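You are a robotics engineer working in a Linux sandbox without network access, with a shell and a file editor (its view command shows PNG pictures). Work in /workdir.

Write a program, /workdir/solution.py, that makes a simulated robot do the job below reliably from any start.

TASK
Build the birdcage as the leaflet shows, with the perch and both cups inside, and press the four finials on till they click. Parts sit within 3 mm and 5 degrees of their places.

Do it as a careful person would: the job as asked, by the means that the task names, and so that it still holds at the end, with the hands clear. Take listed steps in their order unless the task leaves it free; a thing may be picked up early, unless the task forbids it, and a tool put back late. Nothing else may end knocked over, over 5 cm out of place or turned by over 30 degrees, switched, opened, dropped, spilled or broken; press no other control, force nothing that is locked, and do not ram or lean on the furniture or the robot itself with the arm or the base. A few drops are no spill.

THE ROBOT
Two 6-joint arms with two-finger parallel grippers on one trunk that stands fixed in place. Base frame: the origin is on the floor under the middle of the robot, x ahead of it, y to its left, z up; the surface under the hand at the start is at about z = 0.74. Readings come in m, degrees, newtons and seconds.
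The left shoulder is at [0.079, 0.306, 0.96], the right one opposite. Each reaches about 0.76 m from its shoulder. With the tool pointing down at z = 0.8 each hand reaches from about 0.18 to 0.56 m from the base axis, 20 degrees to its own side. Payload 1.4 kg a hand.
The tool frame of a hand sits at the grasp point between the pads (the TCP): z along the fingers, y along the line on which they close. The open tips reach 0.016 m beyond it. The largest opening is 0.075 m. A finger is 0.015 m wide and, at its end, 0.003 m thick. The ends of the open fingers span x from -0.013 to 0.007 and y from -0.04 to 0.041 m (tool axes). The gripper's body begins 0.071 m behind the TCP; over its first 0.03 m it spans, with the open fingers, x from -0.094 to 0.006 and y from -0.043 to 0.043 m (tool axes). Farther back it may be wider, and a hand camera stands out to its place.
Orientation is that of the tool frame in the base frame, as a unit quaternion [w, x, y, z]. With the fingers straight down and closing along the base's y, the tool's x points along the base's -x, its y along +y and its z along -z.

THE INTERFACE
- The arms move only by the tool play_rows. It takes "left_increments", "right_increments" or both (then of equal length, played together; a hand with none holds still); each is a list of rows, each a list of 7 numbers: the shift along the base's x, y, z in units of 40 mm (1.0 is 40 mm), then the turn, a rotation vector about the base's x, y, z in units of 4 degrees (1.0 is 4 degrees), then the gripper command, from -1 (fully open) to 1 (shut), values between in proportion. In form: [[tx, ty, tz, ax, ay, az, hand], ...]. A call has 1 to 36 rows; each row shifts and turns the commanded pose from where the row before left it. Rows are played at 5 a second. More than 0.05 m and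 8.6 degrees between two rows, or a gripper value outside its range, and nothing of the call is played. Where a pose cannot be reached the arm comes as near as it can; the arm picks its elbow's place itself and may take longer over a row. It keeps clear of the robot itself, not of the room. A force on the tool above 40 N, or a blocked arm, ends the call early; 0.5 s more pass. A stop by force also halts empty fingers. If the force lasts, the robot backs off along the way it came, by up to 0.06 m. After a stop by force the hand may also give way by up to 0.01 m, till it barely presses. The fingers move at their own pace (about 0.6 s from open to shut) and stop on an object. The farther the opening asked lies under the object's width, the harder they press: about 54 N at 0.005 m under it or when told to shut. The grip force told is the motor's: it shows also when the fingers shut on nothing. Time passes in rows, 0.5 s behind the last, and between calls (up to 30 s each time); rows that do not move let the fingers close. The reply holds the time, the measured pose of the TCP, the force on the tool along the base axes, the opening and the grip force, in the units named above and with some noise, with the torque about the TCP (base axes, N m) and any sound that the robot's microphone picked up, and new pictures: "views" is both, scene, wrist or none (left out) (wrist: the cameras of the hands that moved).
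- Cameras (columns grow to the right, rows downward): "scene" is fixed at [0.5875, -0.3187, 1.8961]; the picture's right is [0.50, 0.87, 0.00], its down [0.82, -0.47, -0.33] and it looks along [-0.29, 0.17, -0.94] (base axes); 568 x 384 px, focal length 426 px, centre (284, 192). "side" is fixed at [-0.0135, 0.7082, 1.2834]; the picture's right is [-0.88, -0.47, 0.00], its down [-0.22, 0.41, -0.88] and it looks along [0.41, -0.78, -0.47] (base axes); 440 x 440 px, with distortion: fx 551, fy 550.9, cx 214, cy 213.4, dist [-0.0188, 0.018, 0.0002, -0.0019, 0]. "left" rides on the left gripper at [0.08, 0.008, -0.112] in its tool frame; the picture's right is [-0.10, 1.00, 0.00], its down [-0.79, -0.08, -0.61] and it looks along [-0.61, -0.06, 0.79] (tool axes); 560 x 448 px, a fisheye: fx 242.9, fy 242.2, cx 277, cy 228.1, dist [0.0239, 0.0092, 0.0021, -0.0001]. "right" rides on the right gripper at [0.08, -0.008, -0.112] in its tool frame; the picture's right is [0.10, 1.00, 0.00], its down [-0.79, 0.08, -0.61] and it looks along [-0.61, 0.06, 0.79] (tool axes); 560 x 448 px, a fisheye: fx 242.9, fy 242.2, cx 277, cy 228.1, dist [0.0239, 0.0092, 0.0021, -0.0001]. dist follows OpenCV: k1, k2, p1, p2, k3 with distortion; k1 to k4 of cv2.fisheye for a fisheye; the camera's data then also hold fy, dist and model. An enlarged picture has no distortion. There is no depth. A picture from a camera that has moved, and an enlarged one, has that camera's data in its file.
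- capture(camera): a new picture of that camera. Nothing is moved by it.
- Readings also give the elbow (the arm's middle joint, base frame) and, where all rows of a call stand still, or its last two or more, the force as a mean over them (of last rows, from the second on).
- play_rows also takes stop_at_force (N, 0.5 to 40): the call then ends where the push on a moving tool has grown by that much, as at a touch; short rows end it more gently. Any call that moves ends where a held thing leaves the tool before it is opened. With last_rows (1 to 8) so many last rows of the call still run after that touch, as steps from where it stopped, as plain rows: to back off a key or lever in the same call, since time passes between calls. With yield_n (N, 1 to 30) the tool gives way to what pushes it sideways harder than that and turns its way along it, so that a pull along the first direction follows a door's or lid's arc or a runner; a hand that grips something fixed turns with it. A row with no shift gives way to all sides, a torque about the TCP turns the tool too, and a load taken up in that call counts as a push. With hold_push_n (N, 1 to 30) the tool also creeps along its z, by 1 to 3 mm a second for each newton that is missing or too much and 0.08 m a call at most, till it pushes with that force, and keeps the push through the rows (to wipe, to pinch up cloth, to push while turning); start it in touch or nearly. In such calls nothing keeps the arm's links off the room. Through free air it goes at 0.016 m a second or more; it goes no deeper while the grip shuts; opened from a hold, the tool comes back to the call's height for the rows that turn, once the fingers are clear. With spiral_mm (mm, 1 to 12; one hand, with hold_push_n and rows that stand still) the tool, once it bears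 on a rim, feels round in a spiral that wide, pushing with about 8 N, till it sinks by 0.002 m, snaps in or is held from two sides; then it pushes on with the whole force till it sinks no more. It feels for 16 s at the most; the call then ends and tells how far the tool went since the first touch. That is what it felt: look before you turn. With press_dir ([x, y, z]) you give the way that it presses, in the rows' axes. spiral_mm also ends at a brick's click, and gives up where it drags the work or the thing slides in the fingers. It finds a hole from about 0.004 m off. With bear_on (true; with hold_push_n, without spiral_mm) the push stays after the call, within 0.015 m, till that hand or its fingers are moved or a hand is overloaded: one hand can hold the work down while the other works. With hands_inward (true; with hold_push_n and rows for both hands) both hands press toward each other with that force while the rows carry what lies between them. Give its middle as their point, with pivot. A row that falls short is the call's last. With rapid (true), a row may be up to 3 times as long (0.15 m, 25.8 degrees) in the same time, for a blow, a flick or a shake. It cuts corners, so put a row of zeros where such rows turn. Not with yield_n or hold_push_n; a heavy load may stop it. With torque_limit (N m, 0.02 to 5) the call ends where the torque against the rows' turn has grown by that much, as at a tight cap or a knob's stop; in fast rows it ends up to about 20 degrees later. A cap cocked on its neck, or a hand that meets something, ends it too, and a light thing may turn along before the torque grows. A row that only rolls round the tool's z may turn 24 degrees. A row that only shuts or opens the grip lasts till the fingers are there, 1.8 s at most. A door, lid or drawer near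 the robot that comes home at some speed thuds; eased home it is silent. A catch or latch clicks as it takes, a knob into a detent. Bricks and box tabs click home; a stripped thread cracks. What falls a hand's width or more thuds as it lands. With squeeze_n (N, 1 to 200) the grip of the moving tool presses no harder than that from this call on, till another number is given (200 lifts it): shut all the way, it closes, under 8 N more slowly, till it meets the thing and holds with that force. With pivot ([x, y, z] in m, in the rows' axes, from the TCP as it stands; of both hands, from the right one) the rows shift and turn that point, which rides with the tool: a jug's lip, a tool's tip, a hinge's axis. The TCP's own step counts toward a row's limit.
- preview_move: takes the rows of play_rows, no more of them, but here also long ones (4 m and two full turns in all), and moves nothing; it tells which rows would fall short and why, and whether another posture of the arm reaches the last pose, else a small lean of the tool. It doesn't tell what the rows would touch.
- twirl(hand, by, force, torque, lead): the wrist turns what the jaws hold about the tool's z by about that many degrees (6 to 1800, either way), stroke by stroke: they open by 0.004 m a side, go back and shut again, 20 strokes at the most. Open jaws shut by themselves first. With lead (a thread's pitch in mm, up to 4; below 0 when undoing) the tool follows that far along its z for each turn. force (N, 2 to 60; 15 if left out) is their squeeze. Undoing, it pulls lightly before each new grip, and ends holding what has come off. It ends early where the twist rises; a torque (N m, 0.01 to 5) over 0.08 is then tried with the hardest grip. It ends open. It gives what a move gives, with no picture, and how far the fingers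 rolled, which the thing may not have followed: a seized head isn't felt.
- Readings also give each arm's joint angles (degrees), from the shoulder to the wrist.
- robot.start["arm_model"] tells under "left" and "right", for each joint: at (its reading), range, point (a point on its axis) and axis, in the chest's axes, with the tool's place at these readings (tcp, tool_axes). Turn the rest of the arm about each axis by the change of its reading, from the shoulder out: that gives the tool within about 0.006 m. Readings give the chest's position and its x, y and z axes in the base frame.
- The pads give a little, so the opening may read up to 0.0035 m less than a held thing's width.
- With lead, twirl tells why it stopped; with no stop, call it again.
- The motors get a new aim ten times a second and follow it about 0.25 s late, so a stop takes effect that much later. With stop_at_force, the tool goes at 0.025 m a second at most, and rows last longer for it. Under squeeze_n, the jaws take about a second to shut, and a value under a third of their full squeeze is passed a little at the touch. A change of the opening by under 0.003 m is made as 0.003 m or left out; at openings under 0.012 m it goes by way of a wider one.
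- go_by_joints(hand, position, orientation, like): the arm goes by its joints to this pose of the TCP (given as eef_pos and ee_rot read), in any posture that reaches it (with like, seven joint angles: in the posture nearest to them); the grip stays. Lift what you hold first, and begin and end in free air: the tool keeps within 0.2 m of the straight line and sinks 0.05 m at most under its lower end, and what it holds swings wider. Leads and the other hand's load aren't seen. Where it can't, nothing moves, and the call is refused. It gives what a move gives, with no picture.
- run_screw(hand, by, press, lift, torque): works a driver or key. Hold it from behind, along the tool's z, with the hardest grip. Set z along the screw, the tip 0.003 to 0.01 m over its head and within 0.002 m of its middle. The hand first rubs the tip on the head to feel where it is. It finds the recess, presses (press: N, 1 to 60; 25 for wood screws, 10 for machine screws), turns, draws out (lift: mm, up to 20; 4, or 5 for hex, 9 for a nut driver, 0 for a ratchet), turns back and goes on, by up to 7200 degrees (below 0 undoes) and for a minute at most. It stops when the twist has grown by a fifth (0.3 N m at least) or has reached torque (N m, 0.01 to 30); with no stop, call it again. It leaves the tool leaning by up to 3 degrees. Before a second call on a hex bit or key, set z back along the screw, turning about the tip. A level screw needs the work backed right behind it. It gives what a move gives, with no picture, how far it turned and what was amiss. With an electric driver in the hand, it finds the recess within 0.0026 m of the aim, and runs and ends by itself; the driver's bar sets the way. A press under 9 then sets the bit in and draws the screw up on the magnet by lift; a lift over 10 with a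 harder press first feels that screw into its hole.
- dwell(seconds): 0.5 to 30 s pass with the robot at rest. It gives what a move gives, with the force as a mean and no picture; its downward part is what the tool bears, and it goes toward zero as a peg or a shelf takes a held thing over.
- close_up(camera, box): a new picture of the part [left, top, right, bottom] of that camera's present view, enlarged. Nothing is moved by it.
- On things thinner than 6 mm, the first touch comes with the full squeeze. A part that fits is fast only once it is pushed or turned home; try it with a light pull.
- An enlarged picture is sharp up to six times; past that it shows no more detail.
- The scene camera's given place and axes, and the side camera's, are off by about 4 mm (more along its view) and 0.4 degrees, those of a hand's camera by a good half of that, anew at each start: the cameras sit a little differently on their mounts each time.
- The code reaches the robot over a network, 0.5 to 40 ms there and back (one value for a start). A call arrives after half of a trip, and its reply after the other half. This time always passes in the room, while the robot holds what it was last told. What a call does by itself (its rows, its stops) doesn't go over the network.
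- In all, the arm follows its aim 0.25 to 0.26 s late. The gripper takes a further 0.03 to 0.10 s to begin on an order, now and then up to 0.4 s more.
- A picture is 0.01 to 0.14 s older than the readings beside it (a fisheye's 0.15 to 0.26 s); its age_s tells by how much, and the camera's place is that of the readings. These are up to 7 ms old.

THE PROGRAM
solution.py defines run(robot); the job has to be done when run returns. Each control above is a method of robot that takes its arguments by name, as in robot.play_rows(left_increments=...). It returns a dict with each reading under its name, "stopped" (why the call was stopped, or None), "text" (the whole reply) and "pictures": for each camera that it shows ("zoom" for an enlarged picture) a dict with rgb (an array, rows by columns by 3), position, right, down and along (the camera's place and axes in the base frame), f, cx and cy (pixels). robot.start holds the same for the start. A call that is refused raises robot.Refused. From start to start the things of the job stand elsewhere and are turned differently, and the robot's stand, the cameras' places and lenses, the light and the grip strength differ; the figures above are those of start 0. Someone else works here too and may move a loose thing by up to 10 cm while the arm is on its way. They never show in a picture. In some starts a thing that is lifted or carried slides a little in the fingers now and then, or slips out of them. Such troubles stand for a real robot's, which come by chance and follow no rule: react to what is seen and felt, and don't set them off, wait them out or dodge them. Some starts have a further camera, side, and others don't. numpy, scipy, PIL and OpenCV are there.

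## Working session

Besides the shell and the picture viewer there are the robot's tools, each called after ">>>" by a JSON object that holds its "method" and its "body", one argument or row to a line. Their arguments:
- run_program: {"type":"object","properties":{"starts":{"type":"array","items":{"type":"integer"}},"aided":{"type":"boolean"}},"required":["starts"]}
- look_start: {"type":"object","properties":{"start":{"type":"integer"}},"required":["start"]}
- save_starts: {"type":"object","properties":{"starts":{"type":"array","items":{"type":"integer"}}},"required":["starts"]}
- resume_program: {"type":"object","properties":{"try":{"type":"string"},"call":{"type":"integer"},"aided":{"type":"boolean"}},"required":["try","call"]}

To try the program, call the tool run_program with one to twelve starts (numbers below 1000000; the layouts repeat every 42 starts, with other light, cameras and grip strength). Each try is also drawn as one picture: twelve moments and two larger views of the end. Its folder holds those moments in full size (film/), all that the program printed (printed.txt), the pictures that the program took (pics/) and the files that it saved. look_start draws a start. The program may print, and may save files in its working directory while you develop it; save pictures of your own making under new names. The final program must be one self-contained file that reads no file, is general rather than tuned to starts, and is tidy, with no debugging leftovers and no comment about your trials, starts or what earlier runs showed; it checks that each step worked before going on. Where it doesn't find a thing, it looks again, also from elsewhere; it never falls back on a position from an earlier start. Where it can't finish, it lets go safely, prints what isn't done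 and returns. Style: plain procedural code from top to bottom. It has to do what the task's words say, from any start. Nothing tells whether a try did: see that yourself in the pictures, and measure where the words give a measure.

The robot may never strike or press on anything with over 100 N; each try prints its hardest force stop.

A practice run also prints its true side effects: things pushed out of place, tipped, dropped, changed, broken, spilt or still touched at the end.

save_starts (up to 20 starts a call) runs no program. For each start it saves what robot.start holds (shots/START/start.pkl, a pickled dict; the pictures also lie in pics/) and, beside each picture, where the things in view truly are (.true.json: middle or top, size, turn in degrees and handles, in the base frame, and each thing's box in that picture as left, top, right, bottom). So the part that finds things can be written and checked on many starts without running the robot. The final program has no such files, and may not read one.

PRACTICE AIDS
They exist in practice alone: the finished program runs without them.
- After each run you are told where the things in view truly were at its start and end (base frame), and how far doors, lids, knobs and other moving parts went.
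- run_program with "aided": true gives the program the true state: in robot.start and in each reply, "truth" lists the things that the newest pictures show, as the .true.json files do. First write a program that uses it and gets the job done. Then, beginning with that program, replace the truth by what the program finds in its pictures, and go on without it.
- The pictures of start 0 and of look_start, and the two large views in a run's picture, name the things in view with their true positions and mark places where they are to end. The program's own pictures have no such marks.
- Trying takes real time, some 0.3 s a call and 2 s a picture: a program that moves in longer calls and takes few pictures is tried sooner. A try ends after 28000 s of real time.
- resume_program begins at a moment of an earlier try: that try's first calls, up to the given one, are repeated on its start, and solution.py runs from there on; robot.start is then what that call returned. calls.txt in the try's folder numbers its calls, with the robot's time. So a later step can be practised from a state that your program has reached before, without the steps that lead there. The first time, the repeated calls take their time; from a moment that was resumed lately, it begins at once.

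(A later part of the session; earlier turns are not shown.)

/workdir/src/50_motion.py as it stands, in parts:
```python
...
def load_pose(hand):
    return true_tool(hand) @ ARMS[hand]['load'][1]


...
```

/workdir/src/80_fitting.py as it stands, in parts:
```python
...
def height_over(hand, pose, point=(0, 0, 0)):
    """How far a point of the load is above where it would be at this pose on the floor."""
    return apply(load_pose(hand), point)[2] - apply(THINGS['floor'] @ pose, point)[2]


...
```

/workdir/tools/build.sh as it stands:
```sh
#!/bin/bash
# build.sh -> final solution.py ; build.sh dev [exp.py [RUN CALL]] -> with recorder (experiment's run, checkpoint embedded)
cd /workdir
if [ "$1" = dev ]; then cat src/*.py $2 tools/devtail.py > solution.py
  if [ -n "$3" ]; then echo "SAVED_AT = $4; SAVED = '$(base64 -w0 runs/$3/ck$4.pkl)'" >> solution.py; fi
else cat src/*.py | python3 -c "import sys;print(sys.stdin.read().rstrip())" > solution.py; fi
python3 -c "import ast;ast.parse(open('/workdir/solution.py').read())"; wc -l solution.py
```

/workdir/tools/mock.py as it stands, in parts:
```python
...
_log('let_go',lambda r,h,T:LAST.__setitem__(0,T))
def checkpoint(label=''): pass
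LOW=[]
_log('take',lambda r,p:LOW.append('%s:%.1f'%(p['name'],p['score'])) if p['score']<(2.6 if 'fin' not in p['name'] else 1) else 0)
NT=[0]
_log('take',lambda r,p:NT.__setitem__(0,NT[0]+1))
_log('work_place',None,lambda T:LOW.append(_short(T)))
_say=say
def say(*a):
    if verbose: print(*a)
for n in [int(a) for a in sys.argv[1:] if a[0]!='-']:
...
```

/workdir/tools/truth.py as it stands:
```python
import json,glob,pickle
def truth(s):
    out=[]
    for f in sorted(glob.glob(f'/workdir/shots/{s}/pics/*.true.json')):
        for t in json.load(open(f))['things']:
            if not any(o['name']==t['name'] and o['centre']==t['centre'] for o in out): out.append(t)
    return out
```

```bash
cd /workdir; cat tools/devtail.py; cat tools/lg.sh; cat tools/mockall.sh
```

```text
# ---- development recorder (never part of the final program)
import pickle, time, traceback, sys as _sys, os as _os
np.set_printoptions(precision=4, suppress=True, linewidth=220)
DEV = {'log': open('dev.txt', 'w'), 'n': 0, 'clock': 0, 'calls': 0, 'reply': None, 'moves': []}
def say(*a):
    print('%6.1f #%d' % (DEV['clock'], DEV['calls']), *a, file=DEV['log'], flush=True)
def off(A, B):
    return '%s %s' % (((A[:3, 3] - B[:3, 3]) / MM).round(1), (rotation_of(A @ inv(B)) / DEG).round(1))
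class Rec:
    def __init__(s, r): s.r = r; s.start = r.start; s.Refused = r.Refused
    def __getattr__(s, k):
        def f(**kw):
            r = getattr(s.r, k)(**kw); DEV['calls'] += 1
            if 'clock' in r: DEV['clock'] = r['clock']; DEV['reply'] = r
            if r.get('truth'): DEV['truth'] = r['truth']
            t = r.get('text', '')
            extra = [l for l in t.split('\n') if l and not l.startswith(('clock', 'head pan', 'left_', 'right_', 'chest', 'stops so', 'left joints', 'right joints')) and k not in ('capture', 'close_up')]
            if 'left_force' in r: DEV['moves'].append((DEV['calls'], {h: (ARMS[h]['aim'].copy(), reading(r, h), r[h + '_force'], r[h + '_torque']) for h in ARMS}))
            if r.get('stopped') or extra: say('!!', k, r.get('stopped'), extra)
            return r
        return f
_fit = fit
def fit(cams, bodies, twists, others=(), wide=True):
    f = _fit(cams, bodies, twists, others)
    DEV['n'] += 1
    DEV.setdefault('fits', {})[DEV['n']] = ([dict({k: v for k, v in c.items() if k not in ('rgb', 'maps')}, sum=int(c['rgb'][::4, ::4].sum())) for c in cams], list(bodies), twists, list(others), wide, f)
    moved = [(p, f['move'] @ T) for p, T in bodies]
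    ims = []
    for cam in cams:
        im = cam['rgb'][..., ::-1].copy()
        e = expected_edges(cam, moved, list(others) + cam.get('screens', []), np.eye(6))
        if len(e['pixels']):
            o, c = measure(cam, e, 1.5)
            for p, oo, cc in zip(e['pixels'].round().astype(int), o, c):
                im[p[1], p[0]:p[0] + 1 + (cam['model'] != 'fisheye')] = im[p[1] + (cam['model'] != 'fisheye'), p[0]:p[0] + 1 + (cam['model'] != 'fisheye')] = (0, 255, 0) if abs(oo) < .9 and cc > .4 else (255, 0, 255)
        ims.append(cv2.copyMakeBorder(im, 0, 560 - im.shape[0], 0, 0, 0) if len(cams) > 1 else im)
    cv2.imwrite('f%04d.jpg' % DEV['n'], np.hstack(ims), [1, 93, cv2.IMWRITE_JPEG_SAMPLING_FACTOR, cv2.IMWRITE_JPEG_SAMPLING_FACTOR_444])
    kind = [k for k, v in SHAPES.items() if v is bodies[0][0]]
    say('  fit %d %s<%s %s x%d share %.2f n %d' % (DEV['n'], _sys._getframe(1).f_code.co_name, _sys._getframe(2).f_code.co_name, kind, len(cams), f['share'], f['count']), off(moved[0][1], bodies[0][1]))
    return f
def dump(name='state.pkl'):
    pickle.dump({'ARMS': ARMS, 'THINGS': THINGS}, open(name, 'wb'))
def checkpoint(label=''):
    say('CHECKPOINT', label); NOTES['label'] = label
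    pickle.dump({k: globals()[k] for k in ('ARMS', 'THINGS', 'PLACED', 'NOTES', 'FALLEN', 'SPOILT') if k in globals()}, open('ck%d.pkl' % DEV['calls'], 'wb'))
def restore():
    if 'SAVED' not in globals(): return False
    import base64
    DEV['calls'] = SAVED_AT
    for k, v in pickle.loads(base64.b64decode(SAVED)).items():
        globals()[k].clear(); (globals()[k].update if isinstance(v, (dict, set)) else globals()[k].extend)(v)
    return True
def show_things():
    for n, T in THINGS.items():
        if n not in IN_RACK: say(n, T[:3, 3].round(4), round(yaw_of(T) / DEG, 1))
_run = run
def run(robot):
    t = time.process_time()
    try: _run(Rec(robot))
    except Exception:
        say(traceback.format_exc()); print(traceback.format_exc()[-250:] if 'Trouble' not in traceback.format_exc()[-200:] else traceback.format_exc().split('\n')[-2], end=' ')
    dump(); pickle.dump(DEV['moves'], open('moves.pkl', 'wb')); pickle.dump(DEV.get('fits'), open('fits.pkl', 'wb')); say('cpu', time.process_time() - t); print('clock', DEV['clock'], 'calls', DEV['calls'], 'cpu %.0f' % (time.process_time() - t))
def _short(v):
    if isinstance(v, dict) and 'grasp' in v:
        h = v['hand']; return '%s %s %.2f %s>%s' % (v['name'], h, v['score'], (posture(h, THINGS[v['name']] @ v['grasp']) / DEG).round() if v['name'] in THINGS else '', (posture(h, v['goal'] @ v['grasp']) / DEG).round())
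    if isinstance(v, np.ndarray): return (v / MM).round(2) if v.ndim == 1 else '%s/%.0f' % ((v[:3, 3] / MM).round(), yaw_of(v) / DEG)
    if isinstance(v, float): return round(v / MM, 1)
    return v
def _log(name, before=None, after=None):
    f = globals()[name]
    def g(*a, **k):
        if before: before(*a)
        r = f(*a, **k)
        if after: after(r, *a)
        return r
    globals()[name] = g
_st = lambda h, pose, point=(0, 0, 0): (((apply(load_pose(h), point) - apply(THINGS['floor'] @ pose, point)) / MM).round(1), (rotation_of(load_pose(h) @ inv(THINGS['floor'] @ pose)) / DEG).round(1), 'F', ARMS[h]['force'])
_log('take', lambda r, p: say('TAKE', _short(p), 'to', _short(p['goal'])), lambda _, r, p: say('held', ARMS[p['hand']]['opening'], ARMS[p['hand']]['force']))
_log('pull_floor', lambda r, p: say('PULL', p['hand'], p['way'], (posture(p['hand'], THINGS['floor'] @ p['hook']) / DEG).round()))
_log('work_place', None, lambda T: say('WORK', _short(T)))
_log('miss', None, lambda m, r, h, e, pose, point, post: say('miss', _short(m), post or '', *_st(h, pose, point)))
_log('feel_length', lambda r, h, pose, point: say('TOUCH', *_st(h, pose, point)))
_log('feel_in', None, lambda m, r, h, e, pose, point, post: say('IN', *_st(h, pose, point)))
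_log('let_go', lambda r, h, T: say('LETGO', ARMS[h]['load'][0], off(load_pose(h), T), ARMS[h]['force']))
_log('check_seat', None, lambda ok, r, h, n: say('SITS', n))
_log('press_till_click', None, lambda c, r, h, s: say('CLICK', c, 'over lowest %.1f' % ((true_tool(h)[2, 3] - s) / MM)))
_log('add_one', lambda r, names: checkpoint(names[0]))
_log('lay_floor', lambda *a: checkpoint('lay'))
_log('learn_arms', lambda r: show_things())
_log('see_rest', None, lambda T, r, h, n, T0: say('REST', n, T is not None and (off(T, T0), 'lies' if T[2, 2] < .7 else 'stands')))
_cl = see_load
def see_load(hand, *a):
    g = ARMS[hand]['gripped']; _cl(hand, *a)
    if norm((ARMS[hand]['gripped'] - g)[:3, 3]) > 3 * MM: say('SLID', ARMS[hand]['load'][0], off(load_pose(hand), true_tool(hand) @ g))
_log('watch', None, lambda ok, r, h, s: say('WATCH', ok, (aimed(other(h)) / DEG).round(), 'eye', _short((inv(THINGS['floor'] @ s) @ true_tool(other(h)) @ ARMS[other(h)]['mount'])[:3, 3]).round()))
Trouble.__init__ = lambda s, m: say('TROUBLE', m)
_wake = wake
def wake(robot):
    if restore():
        for k in SKIP[:1 if NOTES['label'] == 'lay' else 3]: globals()[k] = lambda *a: None
    else: _wake(robot)
SKIP = ('learn_arms', 'lay_floor', 'work_place'); NOTES = {}
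DROPS = globals().get('DROPS', {})      # name -> row of the next carry at which the fingers are opened (practice for the recovery)
_go = go
def go(robot, hand, path, step=0.035):
    arm = ARMS[hand]
    if arm['load'] and arm['load'][0] in DROPS and step == 0.03:
        name = arm['load'][0]; rows = paced(hand, [aimed(hand), *path], step); k = min(DROPS.pop(name), len(rows) - 1)
        rows = np.vstack([rows, [rows[-1]] * 4])[:k + 3]; out = []
        for i, T in enumerate(frames(hand, rows)[-1]):
            out.append([*(T[:3, 3] - arm['aim'][:3, 3]) / 0.04, *rotation_of(T @ inv(arm['aim'])) / (4 * DEG), 1.0 if i < k else 1 - 2 * (grip_of(name)['width'] + .008) / WIDEST]); arm['aim'] = T
        say('DROP', name, k, _short(true_tool(hand, rows[k]) @ arm['load'][1]))
        take_readings(robot.play_rows(**{hand + '_increments': np.array(out).tolist()}))
        nudge(robot, hand, shift(0.02 * Z)); play(robot, hand, [aimed(hand)] * 3)
    _go(robot, hand, path, step)
_persist = persist
def persist(*a):
    try: return _persist(*a)
    except Trouble: raise
    except Exception:
        say('CRASH', traceback.format_exc()); print('CRASH', traceback.format_exc()[-250:]); raise
#!/bin/bash
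# lg.sh RUN [from_call [to_call [f]]] : compact log (f = with fit lines)
grep -v "None \['head pan[^']*'\]$" /workdir/runs/$1/dev.txt | awk -v a=${2:-0} -v b=${3:-99999} -v f=${4:-0} '{c=substr($2,2)+0} c>=a&&c<=b&&!/CHECKPOINT/&&(f!="0"||!/  fit /){$1="";print}' | sed 's/\[ /[/g; s/ \]/]/g; s/\([0-9]\)\. /\1 /g; s/\([0-9]\)\.\]/\1]/g; s/\([ [-]\)0\./\1./g; s/np\.//g' | cut -c2-${W:-150}
#!/bin/bash
cd /workdir; export OMP_NUM_THREADS=1 OPENBLAS_NUM_THREADS=1
cp solution.py /tmp/sol_mock.py; cp tools/mock.py /tmp/mock_copy.py
echo ${@:-$(seq 0 41)} | tr ' ' '\n' | xargs -P2 -I{} sh -c 'python3 /tmp/mock_copy.py {} 2>&1 | tr "\n" " " | cut -c1-330; echo' | grep --line-buffered .
```

```bash
cd /workdir; python3 - <<'E'
s=open('tools/mock.py').read()
if 'fake contact' not in s:
    s=s.replace("def checkpoint(label=''): pass\n","""def checkpoint(label=''): pass
_pd=press_down
def press_down(robot,hand,depth,force):   # fake contact
    fr=sys._getframe(1); L=fr.f_locals
    if fr.f_code.co_name=='touch_rim': depth=height_over(hand,L['pose'],L['point'])
    if fr.f_code.co_name=='set_down': depth=load_pose(hand)[2,3]-L['goal'][2,3]
    if fr.f_code.co_name=='slide_home': depth=height_over(hand,L['seat'])
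    _pd(robot,hand,depth,force)
""")
    open('tools/mock.py','w').write(s)
E
tools/build.sh dev ""; timeout 500 python3 tools/mock.py 13 21 2>&1 | cut -c1-400 | tail -30
```

```text
2210 solution.py
start 13: clock 758.8999999999975 calls 703 cpu 50
takes 26 [320. -60. 740.]/0
start 21: clock 706.5999999999976 calls 642 cpu 47
takes 48 [300.  80. 740.]/-90
```

```bash
cd /workdir; cp -r src src_023
```

```text
(no output)
```

>>> {"method": "run_program", "body": {
  "starts": [98,99,103,105]
}}

```text
start 98: the program ran to its end; ended at 1089 s after 857 calls; force stops 0; side effects: none; picture: runs/023_start98/film.png
truly, at the start (base frame, m): cage floor middle [0.438, -0.126, 0.752], turned -88.0 degrees; grooved post middle [0.437, 0.271, 0.829], turned -90.0 degrees; grooved post middle [0.493, 0.271, 0.829], turned -90.0 degrees; grooved post middle [0.437, 0.219, 0.829], turned -90.0 degrees; grooved post middle [0.493, 0.219, 0.829], turned -90.0 degrees; perch middle [0.35, 0.235, 0.787], turned -90.0 degrees; seed cup middle [0.561, -0.066, 0.756], turned 155.0 degrees; water cup middle [0.511, -0.358, 0.756], turned -50.0 degrees; short panel middle [0.455, 0.159, 0.81], turned 0.0 degrees; short panel middle [0.455, 0.113, 0.81], turned 0.0 degrees; long plain panel middle [0.455, 0.067, 0.81], turned 0.0 degrees; door panel middle [0.455, 0.021, 0.81], turned 0.0 degrees; cage roof middle [0.418, -0.582, 0.78], turned -51.0 degrees; finial middle [0.457, -0.298, 0.749], turned -84.0 degrees; finial middle [0.301, -0.142, 0.749], turned -83.0 degrees; finial middle [0.339, -0.275, 0.749], turned 25.0 degrees
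truly, at the end (base frame, m): cage floor middle [0.325, -0.105, 0.752], turned 0.0 degrees; grooved post middle [0.416, -0.169, 0.831], turned 90.0 degrees; grooved post middle [0.235, -0.04, 0.831], turned -90.0 degrees; grooved post middle [0.235, -0.17, 0.831], turned 0.0 degrees; grooved post middle [0.416, -0.039, 0.831], turned 180.0 degrees; perch middle [0.325, -0.087, 0.789], turned 0.0 degrees; seed cup middle [0.275, -0.133, 0.772], turned -145.0 degrees; water cup middle [0.375, -0.132, 0.772], turned -64.0 degrees; short panel middle [0.235, -0.104, 0.828], turned -90.0 degrees; short panel middle [0.416, -0.104, 0.828], turned 90.0 degrees; long plain panel middle [0.326, -0.04, 0.828], turned 0.0 degrees; door panel middle [0.326, -0.169, 0.828], turned 0.0 degrees; cage roof middle [0.326, -0.105, 0.935], turned 0.0 degrees; finial middle [0.235, -0.04, 0.915], turned -76.0 degrees; finial middle [0.417, -0.039, 0.915], turned 30.0 degrees; finial middle [0.235, -0.17, 0.915], turned -46.0 degrees
clock 1088.5 calls 857 cpu 205

start 99: the program ran to its end; ended at 1490 s after 1199 calls; force stops 0; side effects: aviary finial on the floor; picture: runs/023_start99/film.png
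truly, at the start (base frame, m): cage floor middle [0.507, 0.073, 0.752], turned -84.0 degrees; grooved post middle [0.487, 0.471, 0.829], turned -90.0 degrees; grooved post middle [0.543, 0.471, 0.829], turned -90.0 degrees; grooved post middle [0.487, 0.419, 0.829], turned -90.0 degrees; grooved post middle [0.543, 0.419, 0.829], turned -90.0 degrees; perch middle [0.4, 0.435, 0.787], turned -90.0 degrees; seed cup middle [0.325, 0.082, 0.756], turned -144.0 degrees; water cup middle [0.431, -0.209, 0.756], turned 170.0 degrees; short panel middle [0.505, 0.359, 0.81], turned 0.0 degrees; short panel middle [0.505, 0.313, 0.81], turned 0.0 degrees; long plain panel middle [0.505, 0.267, 0.81], turned 0.0 degrees; door panel middle [0.505, 0.221, 0.81], turned 0.0 degrees; cage roof middle [0.536, -0.424, 0.78], turned 65.0 degrees; finial middle [0.382, 0.212, 0.749], turned 103.0 degrees; finial middle [0.347, -0.032, 0.749], turned -105.0 degrees; finial middle [0.366, 0.028, 0.749], turned 173.0 degrees
truly, at the end (base frame, m): cage floor middle [0.305, 0.08, 0.752], turned -90.0 degrees; grooved post middle [0.37, -0.011, 0.831], turned 90.0 degrees; grooved post middle [0.37, 0.17, 0.831], turned 180.0 degrees; grooved post middle [0.239, -0.01, 0.831], turned 0.0 degrees; grooved post middle [0.24, 0.17, 0.831], turned -90.0 degrees; perch middle [0.323, 0.08, 0.789], turned 90.0 degrees; seed cup middle [0.277, 0.13, 0.772], turned 111.0 degrees; water cup middle [0.277, 0.029, 0.772], turned -115.0 degrees; short panel middle [0.304, -0.01, 0.828], turned 0.0 degrees; short panel middle [0.304, 0.17, 0.828], turned 0.0 degrees; long plain panel middle [0.37, 0.08, 0.828], turned -90.0 degrees; door panel middle [0.239, 0.08, 0.828], turned -90.0 degrees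; cage roof middle [0.305, 0.079, 0.934], turned 90.0 degrees; finial middle [0.239, -0.01, 0.915], turned 15.0 degrees; finial middle [0.347, 0.168, 0.911], turned -79.0 degrees; finial middle [0.24, 0.17, 0.915], turned 173.0 degrees
Given up: out of reach: finial 1, finial 2. Not fitted: finial 1, finial 2
clock 1490.0 calls 1199 cpu 317

start 103: the program ran to its end; ended at 781 s after 593 calls; force stops 0; side effects: none; picture: runs/023_start103/film.png
truly, at the start (base frame, m): cage floor middle [0.408, -0.111, 0.752], turned -81.0 degrees; grooved post middle [0.437, 0.321, 0.829], turned -90.0 degrees; grooved post middle [0.493, 0.321, 0.829], turned -90.0 degrees; grooved post middle [0.437, 0.269, 0.829], turned -90.0 degrees; grooved post middle [0.493, 0.269, 0.829], turned -90.0 degrees; perch middle [0.35, 0.285, 0.787], turned -90.0 degrees; seed cup middle [0.563, -0.347, 0.756], turned 177.0 degrees; water cup middle [0.381, -0.338, 0.756], turned -91.0 degrees; short panel middle [0.455, 0.209, 0.81], turned 0.0 degrees; short panel middle [0.455, 0.163, 0.81], turned 0.0 degrees; long plain panel middle [0.455, 0.117, 0.81], turned 0.0 degrees; door panel middle [0.455, 0.071, 0.81], turned 0.0 degrees; cage roof middle [0.457, -0.56, 0.78], turned 110.0 degrees; finial middle [0.277, -0.071, 0.749], turned -8.0 degrees; finial middle [0.279, -0.392, 0.749], turned -141.0 degrees; finial middle [0.546, -0.026, 0.749], turned 117.0 degrees
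truly, at the end (base frame, m): cage floor middle [0.326, -0.046, 0.752], turned -1.0 degrees; grooved post middle [0.415, -0.112, 0.831], turned 89.0 degrees; grooved post middle [0.237, 0.02, 0.831], turned -90.0 degrees; grooved post middle [0.235, -0.11, 0.831], turned -1.0 degrees; grooved post middle [0.417, 0.017, 0.831], turned 179.0 degrees; perch middle [0.326, -0.028, 0.789], turned 179.0 degrees; seed cup middle [0.276, -0.074, 0.772], turned 26.0 degrees; water cup middle [0.375, -0.075, 0.772], turned -91.0 degrees; short panel middle [0.454, 0.216, 0.81], turned 0.0 degrees; short panel middle [0.236, -0.045, 0.828], turned -91.0 degrees; long plain panel middle [0.328, 0.019, 0.828], turned -1.0 degrees; door panel middle [0.455, 0.071, 0.81], turned 0.0 degrees; cage roof middle [0.457, -0.56, 0.78], turned 110.0 degrees; finial middle [0.566, -0.087, 0.752], turned -90.0 degrees; finial middle [0.286, -0.4, 0.752], turned 90.0 degrees; finial middle [0.284, 0.152, 0.752], turned -75.0 degrees
Given up: the left arm was stopped: out of reach. Not fitted: short panel 2, door panel, roof, finial 1, finial 2, finial 3, finial 4
clock 781.3 calls 590 cpu 130

start 105: the program ran to its end; ended at 1575 s after 1271 calls; force stops 0; side effects: none; picture: runs/023_start105/film.png
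truly, at the start (base frame, m): cage floor middle [0.437, 0.073, 0.752], turned -40.0 degrees; grooved post middle [0.387, 0.471, 0.829], turned -90.0 degrees; grooved post middle [0.443, 0.471, 0.829], turned -90.0 degrees; grooved post middle [0.387, 0.419, 0.829], turned -90.0 degrees; grooved post middle [0.443, 0.419, 0.829], turned -90.0 degrees; perch middle [0.3, 0.435, 0.787], turned -90.0 degrees; seed cup middle [0.227, -0.082, 0.756], turned -72.0 degrees; water cup middle [0.341, -0.112, 0.756], turned 112.0 degrees; short panel middle [0.405, 0.359, 0.81], turned 0.0 degrees; short panel middle [0.405, 0.313, 0.81], turned 0.0 degrees; long plain panel middle [0.405, 0.267, 0.81], turned 0.0 degrees; door panel middle [0.405, 0.221, 0.81], turned 0.0 degrees; cage roof middle [0.444, -0.4, 0.78], turned -93.0 degrees; finial middle [0.274, 0.029, 0.749], turned 87.0 degrees; finial middle [0.509, -0.218, 0.749], turned -44.0 degrees; finial middle [0.215, 0.063, 0.749], turned 59.0 degrees
truly, at the end (base frame, m): cage floor middle [0.329, 0.059, 0.752], turned -1.0 degrees; grooved post middle [0.42, 0.124, 0.831], turned 179.0 degrees; grooved post middle [0.24, 0.125, 0.831], turned -90.0 degrees; grooved post middle [0.419, -0.007, 0.831], turned 89.0 degrees; grooved post middle [0.329, -0.059, 0.75], turned 76.0 degrees; perch middle [0.329, 0.077, 0.789], turned 179.0 degrees; seed cup middle [0.279, 0.031, 0.772], turned -73.0 degrees; water cup middle [0.38, 0.031, 0.772], turned 97.0 degrees; short panel middle [0.24, 0.055, 0.828], turned -90.0 degrees; short panel middle [0.419, 0.057, 0.828], turned -90.0 degrees; long plain panel middle [0.329, 0.124, 0.828], turned 0.0 degrees; door panel middle [0.328, -0.006, 0.828], turned -1.0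 degrees; cage roof middle [0.329, 0.059, 0.934], turned 0.0 degrees; finial middle [0.42, 0.124, 0.915], turned -166.0 degrees; finial middle [0.24, 0.125, 0.915], turned -109.0 degrees; finial middle [0.24, -0.006, 0.914], turned 91.0 degrees
Given up: the finial 4 does not click. Not fitted: finial 3, finial 4
clock 1574.9 calls 1271 cpu 249
```

```bash
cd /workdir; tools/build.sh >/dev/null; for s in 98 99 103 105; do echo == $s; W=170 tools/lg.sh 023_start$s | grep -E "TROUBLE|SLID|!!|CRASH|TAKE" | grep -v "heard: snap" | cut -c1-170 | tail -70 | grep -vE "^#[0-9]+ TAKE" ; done
```

```text
== 98
#504 SLID short panel 1 [.1 -4 1] [-.8 .4 -.1]
#563 TROUBLE the short panel 2 does not sit right
#576 SLID short panel 2 [-.8 -3.4 -3.5] [-1.8 .6 -0]
== 99
#87 SLID finial 2 [-.4 .7 -9.3] [1.1 .2 -0]
#100 TROUBLE the finial 3 is not where it was
#166 SLID finial 3 [1.3 -3.4 -4.7] [.5 .5 -0]
#255 SLID finial 4 [1.3 -3.3 -3.9] [.6 .5 -.2]
#301 SLID finial 4 [-.2 -1.6 -4.1] [-.6 .1 -.2]
#610 SLID long panel [2.8 10.2 .7] [.7 .5 -.1]
#742 SLID door panel [.4 3.4 1] [.6 -.3 -0]
#778 SLID door panel [1.3 2.2 2.7] [1 -.2 .4]
#785 SLID door panel [1.3 3.1 -0] [1.5 -.6 .4]
#801 TROUBLE the door panel does not go home
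#841 SLID door panel [-.2 4.5 .7] [1.6 -.2 0]
#849 SLID door panel [1.3 3.3 .2] [1.3 -.6 -.1]
#856 SLID door panel [.5 3.3 -1.1] [1.2 -.1 .1]
#865 TROUBLE the door panel does not go home
#868 SLID door panel [-2.8 4.4 -4.6] [-.4 1.7 -.6]
#891 SLID door panel [.2 -3.4 1.4] [1.1 -.8 -.2]
#1031 SLID finial 1 [-.3 4 -3.7] [-.6 .2 .1]
#1049 !! play_rows None ['heard: thud']
#1050 !! play_rows None ['heard: thud']
#1051 TROUBLE the finial 1 does not sit right
#1080 TROUBLE the finial 1 does not lie as it seemed
#1118 SLID finial 2 [6.5 -.6 -6.2] [-.2 3.1 -.2]
#1138 TROUBLE the finial 2 does not sit right
#1198 TROUBLE out of reach: finial 1, finial 2
#1198 TROUBLE out of reach: finial 1, finial 2
#1198 TROUBLE out of reach: finial 1, finial 2
#1198 TROUBLE out of reach: finial 1, finial 2
#1198 TROUBLE out of reach: finial 1, finial 2
#1198 TROUBLE out of reach: finial 1, finial 2
#1198 TROUBLE out of reach: finial 1, finial 2
#1198 TROUBLE out of reach: finial 1, finial 2
== 103
#524 SLID short panel 2 [-.4 10 -15.9] [2.5 .5 -.3]
#525 !! play_rows None ['left hand out of reach, approached as far as the arm can: row 24 (row 24: joint 4 at its end (1 is at the shoulder); short by .008 m and .0 degr
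#525 TROUBLE the left arm was stopped: out of reach
#533 SLID short panel 2 [-0 -9.4 -8.9] [-2.8 -.2 .4]
#534 !! play_rows None ["left hand out of reach, approached as far as the arm can: row 3 (row 3: the arm can't take that pose from this posture; short by .01 m and 2.0 d
#534 TROUBLE the left arm was stopped: out of reach
#570 SLID short panel 2 [-.9 -4.6 -5.9] [-.5 .3 .2]
#571 !! play_rows None ['left hand out of reach, approached as far as the arm can: row 1 (row 1: joint 4 at its end (1 is at the shoulder); short by .006 m and .0 degree
#571 TROUBLE the left arm was stopped: out of reach
#575 !! play_rows None ['left hand out of reach, approached as far as the arm can: row 8 (row 8: joint 4 at its end (1 is at the shoulder); short by .01 m and .0 degrees
#575 TROUBLE the left arm was stopped: out of reach
#575 TROUBLE the left arm was stopped: out of reach
== 105
#466 SLID short panel 1 [-1.7 -3.1 -.4] [-.5 .7 -.3]
#506 TROUBLE the short panel 1 does not sit right
#609 SLID short panel 2 [-.4 6.2 -3.1] [2.2 -.1 -.7]
#679 SLID roof [.1 -4.3 -2.9] [-.3 -.3 -.4]
#775 TROUBLE the finial 1 does not click
#825 !! play_rows stopped in row 4 (right hand): the held thing left the tool; the commanded pose is now the measured one ['stopped in row 4 (right hand): the held thing
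#826 TROUBLE the finial 1 does not click
#877 TROUBLE the finial 1 does not click
#988 !! play_rows stopped in row 4 (right hand): the held thing left the tool; the commanded pose is now the measured one ['stopped in row 4 (right hand): the held thing
#988 TROUBLE the finial 3 does not click
#1037 !! play_rows stopped in row 5 (right hand): the held thing left the tool; the commanded pose is now the measured one ['stopped in row 5 (right hand): the held thin
#1038 TROUBLE the finial 3 does not click
#1082 !! play_rows stopped in row 2 (right hand): the held thing left the tool; the commanded pose is now the measured one ['stopped in row 2 (right hand): the held thin
#1085 TROUBLE the finial 3 does not click
#1098 SLID finial 3 [2.5 -5.4 -3.6] [.9 .8 -.1]
#1118 TROUBLE the finial 3 does not sit right
#1166 !! play_rows stopped in row 5 (right hand): the held thing left the tool; the commanded pose is now the measured one ['stopped in row 5 (right hand): the held thin
#1167 TROUBLE the finial 4 does not click
#1217 !! play_rows stopped in row 1 (left hand): the held thing left the tool; the commanded pose is now the measured one ['stopped in row 1 (left hand): the held thing 
#1217 TROUBLE the finial 4 does not click
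#1269 !! play_rows stopped in row 3 (left hand): the held thing left the tool; the commanded pose is now the measured one ['stopped in row 3 (left hand): the held thing 
#1269 TROUBLE the finial 4 does not click
#1269 TROUBLE the finial 4 does not click
```

View /workdir/runs/023_start105/film.png

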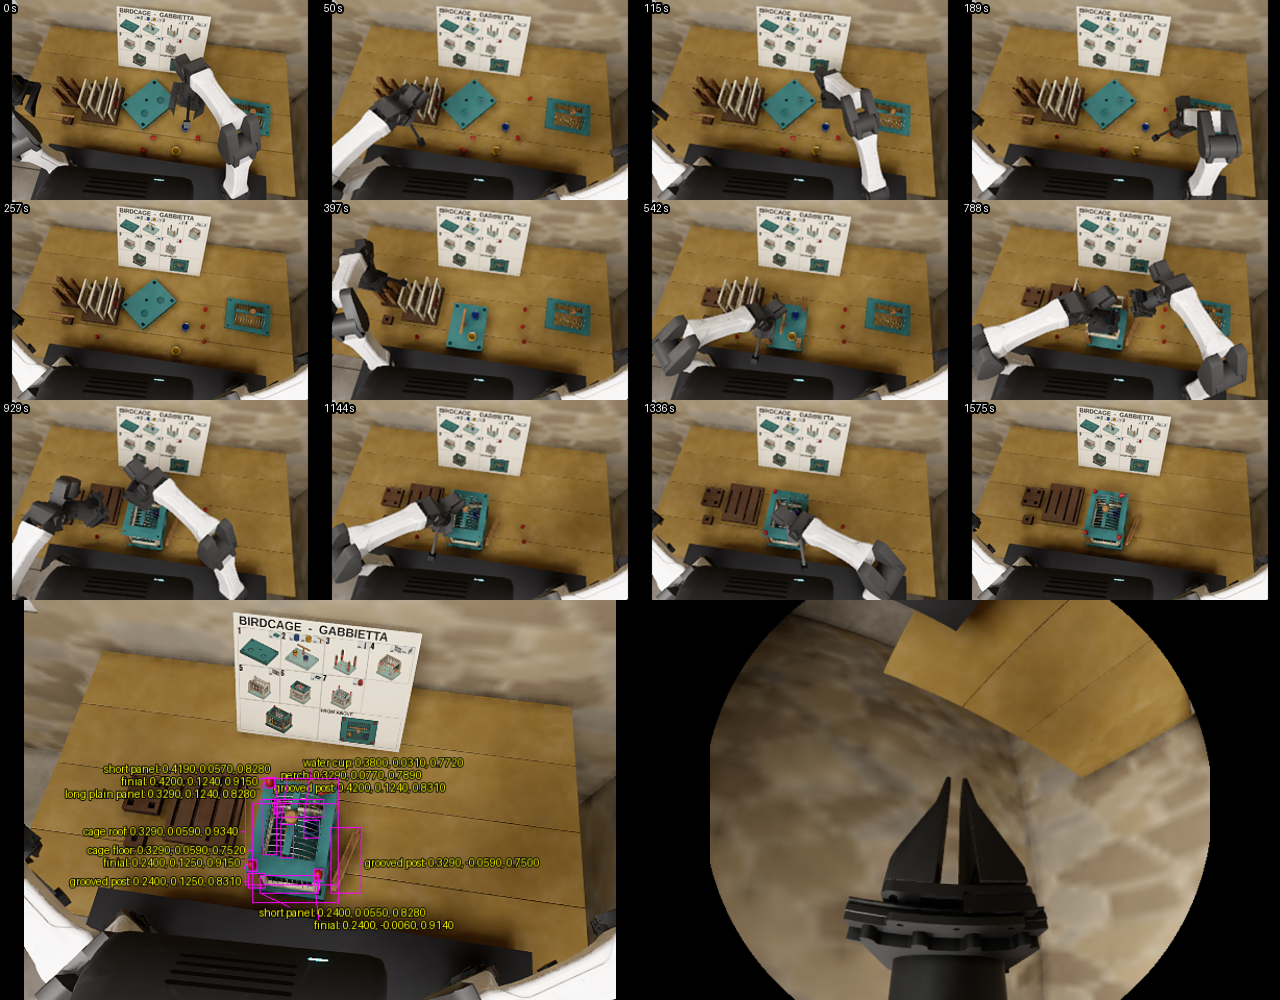

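```bash
cd /workdir; W=170 tools/lg.sh 023_start105 300 520 | cut -c1-170 | head -150
```

```text
#300 IN [-.2 -1.2 -7] [-.1 .1 -0] F [3.1 -2.3 0]
#305 LETGO post 1 [-.8 -.9 -0] [-.1 -.1 -.1] [1.8 -2 12.3]
#309 SITS post 1
#309 TAKE post 2 left 4.00 [29 23 101 44 -7 28]>[-28 28 94 51 -11 61] to [410 120 764]/-180
#318 held .019 [.6 .2 -.9]
#325 TOUCH [6.1 1.1 -2.1] [.3 -0 .2] F [2.3 -.6 10.7]
#328 miss [5.69 -.78 -0] [5.7 -.8 -.1] [-0 -.3 0] F [2.3 -.6 10.7]
#331 IN [0 -1.6 -7.3] [-.2 0 -.3] F [3.4 -1.8 -.2]
#335 LETGO post 2 [-.1 -1.5 -.3] [-.2 0 -.1] [0 .9 9.9]
#339 SITS post 2
#339 TAKE post 3 left 3.54 [13 27 96 54 -2 103]>[-56 24 100 53 -2 -56] to [231 -9 764]/0
#346 held .0192 [1.9 .3 -1.2]
#354 TOUCH [-1.6 7 -.8] [-.2 .3 -.1] F [2.5 -1.4 11.4]
#357 miss [-1.65 5.72 0] [-1.6 5.7 .4] [-.3 -.2 -.5] F [2.5 -1.4 11.4]
#360 IN [.7 .2 -7.7] [-.1 .1 -0] F [.7 -.2 .3]
#364 LETGO post 3 [.2 .2 .2] [-.1 .1 -0] [1.7 -.5 13.3]
#368 SITS post 3
#368 TAKE post 4 left 4.00 [25 33 86 49 -6 25]>[-45 -3 131 41 5 -45] to [231 120 764]/-90
#377 held .0192 [-.2 -.1 -1.6]
#384 TOUCH [-.7 8 1] [.2 .1 -.1] F [.8 -1.4 11.1]
#387 miss [.12 6.66 -0] [.1 6.7 -.4] [.4 -0 -.5] F [.8 -1.4 11.1]
#390 IN [.4 -.5 -7.6] [0 .1 0] F [-.2 .4 1.1]
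#395 LETGO post 4 [.3 -.6 -.7] [0 .1 0] [.5 .2 11.6]
#399 SITS post 4
#399 TAKE long panel left 3.81 [-6 4 132 11 1 -5]>[-40 -2 131 24 17 -37] to [320 120 764]/0
#406 held .0069 [.9 0 -2]
#408 WATCH True [56 -15 119 28 2 -5] eye [-122 -255 266]
#415 miss [-.22 -.05 0] ['post 2'] [-.2 -0 27.4] [-0 -.4 -.1] F [-2.1 2.5 -3.1]
#428 miss [.55 .75 -0] ['post 2'] [.6 .8 -6.1] [.4 -.1 0] F [.9 -1.1 .7]
#428 IN [.6 .8 -6.1] [.4 -.1 0] F [.9 -1.1 .7]
#432 miss [-.91 .54 0] ['post 4'] [-.9 .5 2.9] [.3 .4 .1] F [.9 -1.1 .7]
#439 miss [-.88 .55 -0] ['post 4'] [-.8 .7 -7.1] [.5 .4 .2] F [-.4 -.2 -.2]
#439 IN [-.8 .7 -7.1] [.5 .4 .2] F [-.4 -.2 -.2]
#447 miss [.07 .12 -0] [.1 .1 -.1] [.4 -.3 -.1] F [-4 .2 14.4]
#447 LETGO long panel [.1 .1 -.1] [.4 -.3 -.1] [-4 .2 14.4]
#451 SITS long panel
#451 TAKE short panel 1 left 3.83 [4 3 132 11 -3 3]>[-50 -6 136 23 -21 35] to [231 56 764]/-90
#462 held .007 [-.5 -.2 -3.2]
#464 WATCH True [33 3 99 59 40 -69] eye [241 117 265]
#466 SLID short panel 1 [-1.7 -3.1 -.4] [-.5 .7 -.3]
#471 miss [.77 .59 0] ['post 3'] [.7 .6 28.2] [-1.3 .3 -0] F [-.7 1.7 -2.5]
#484 miss [-.11 .4 -0] ['post 3'] [-.2 .4 -7] [1.3 -.1 0] F [1.2 -.8 1.2]
#484 IN [-.2 .4 -7] [1.3 -.1 0] F [1.2 -.8 1.2]
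#488 miss [-.48 2.19 0] ['post 4'] [-.4 2.2 4.8] [1.6 -.4 -.2] F [1.2 -.8 1.2]
#495 miss [.82 1.13 -0] ['post 4'] [.9 1.2 -6.1] [.2 -.9 .2] F [-2 1.9 -2.8]
#495 IN [.9 1.2 -6.1] [.2 -.9 .2] F [-2 1.9 -2.8]
#502 miss [-.29 -1.61 -0] [-.3 -1.6 -1.6] [-.4 -.1 .4] F [.4 2.2 11.8]
#502 LETGO short panel 1 [-.3 -1.6 -1.6] [-.4 -.1 .4] [.4 2.2 11.8]
#506 TROUBLE the short panel 1 does not sit right
#507 TAKE short panel 1 right 3.43 [60 10 126 1 19 -25]>[40 34 91 19 31 -43] to [412 57 764]/-90
#515 held .007 [0 .8 -1.7]
#517 WATCH True [-62 -23 122 43 29 -37] eye [-76 -288 270]
```

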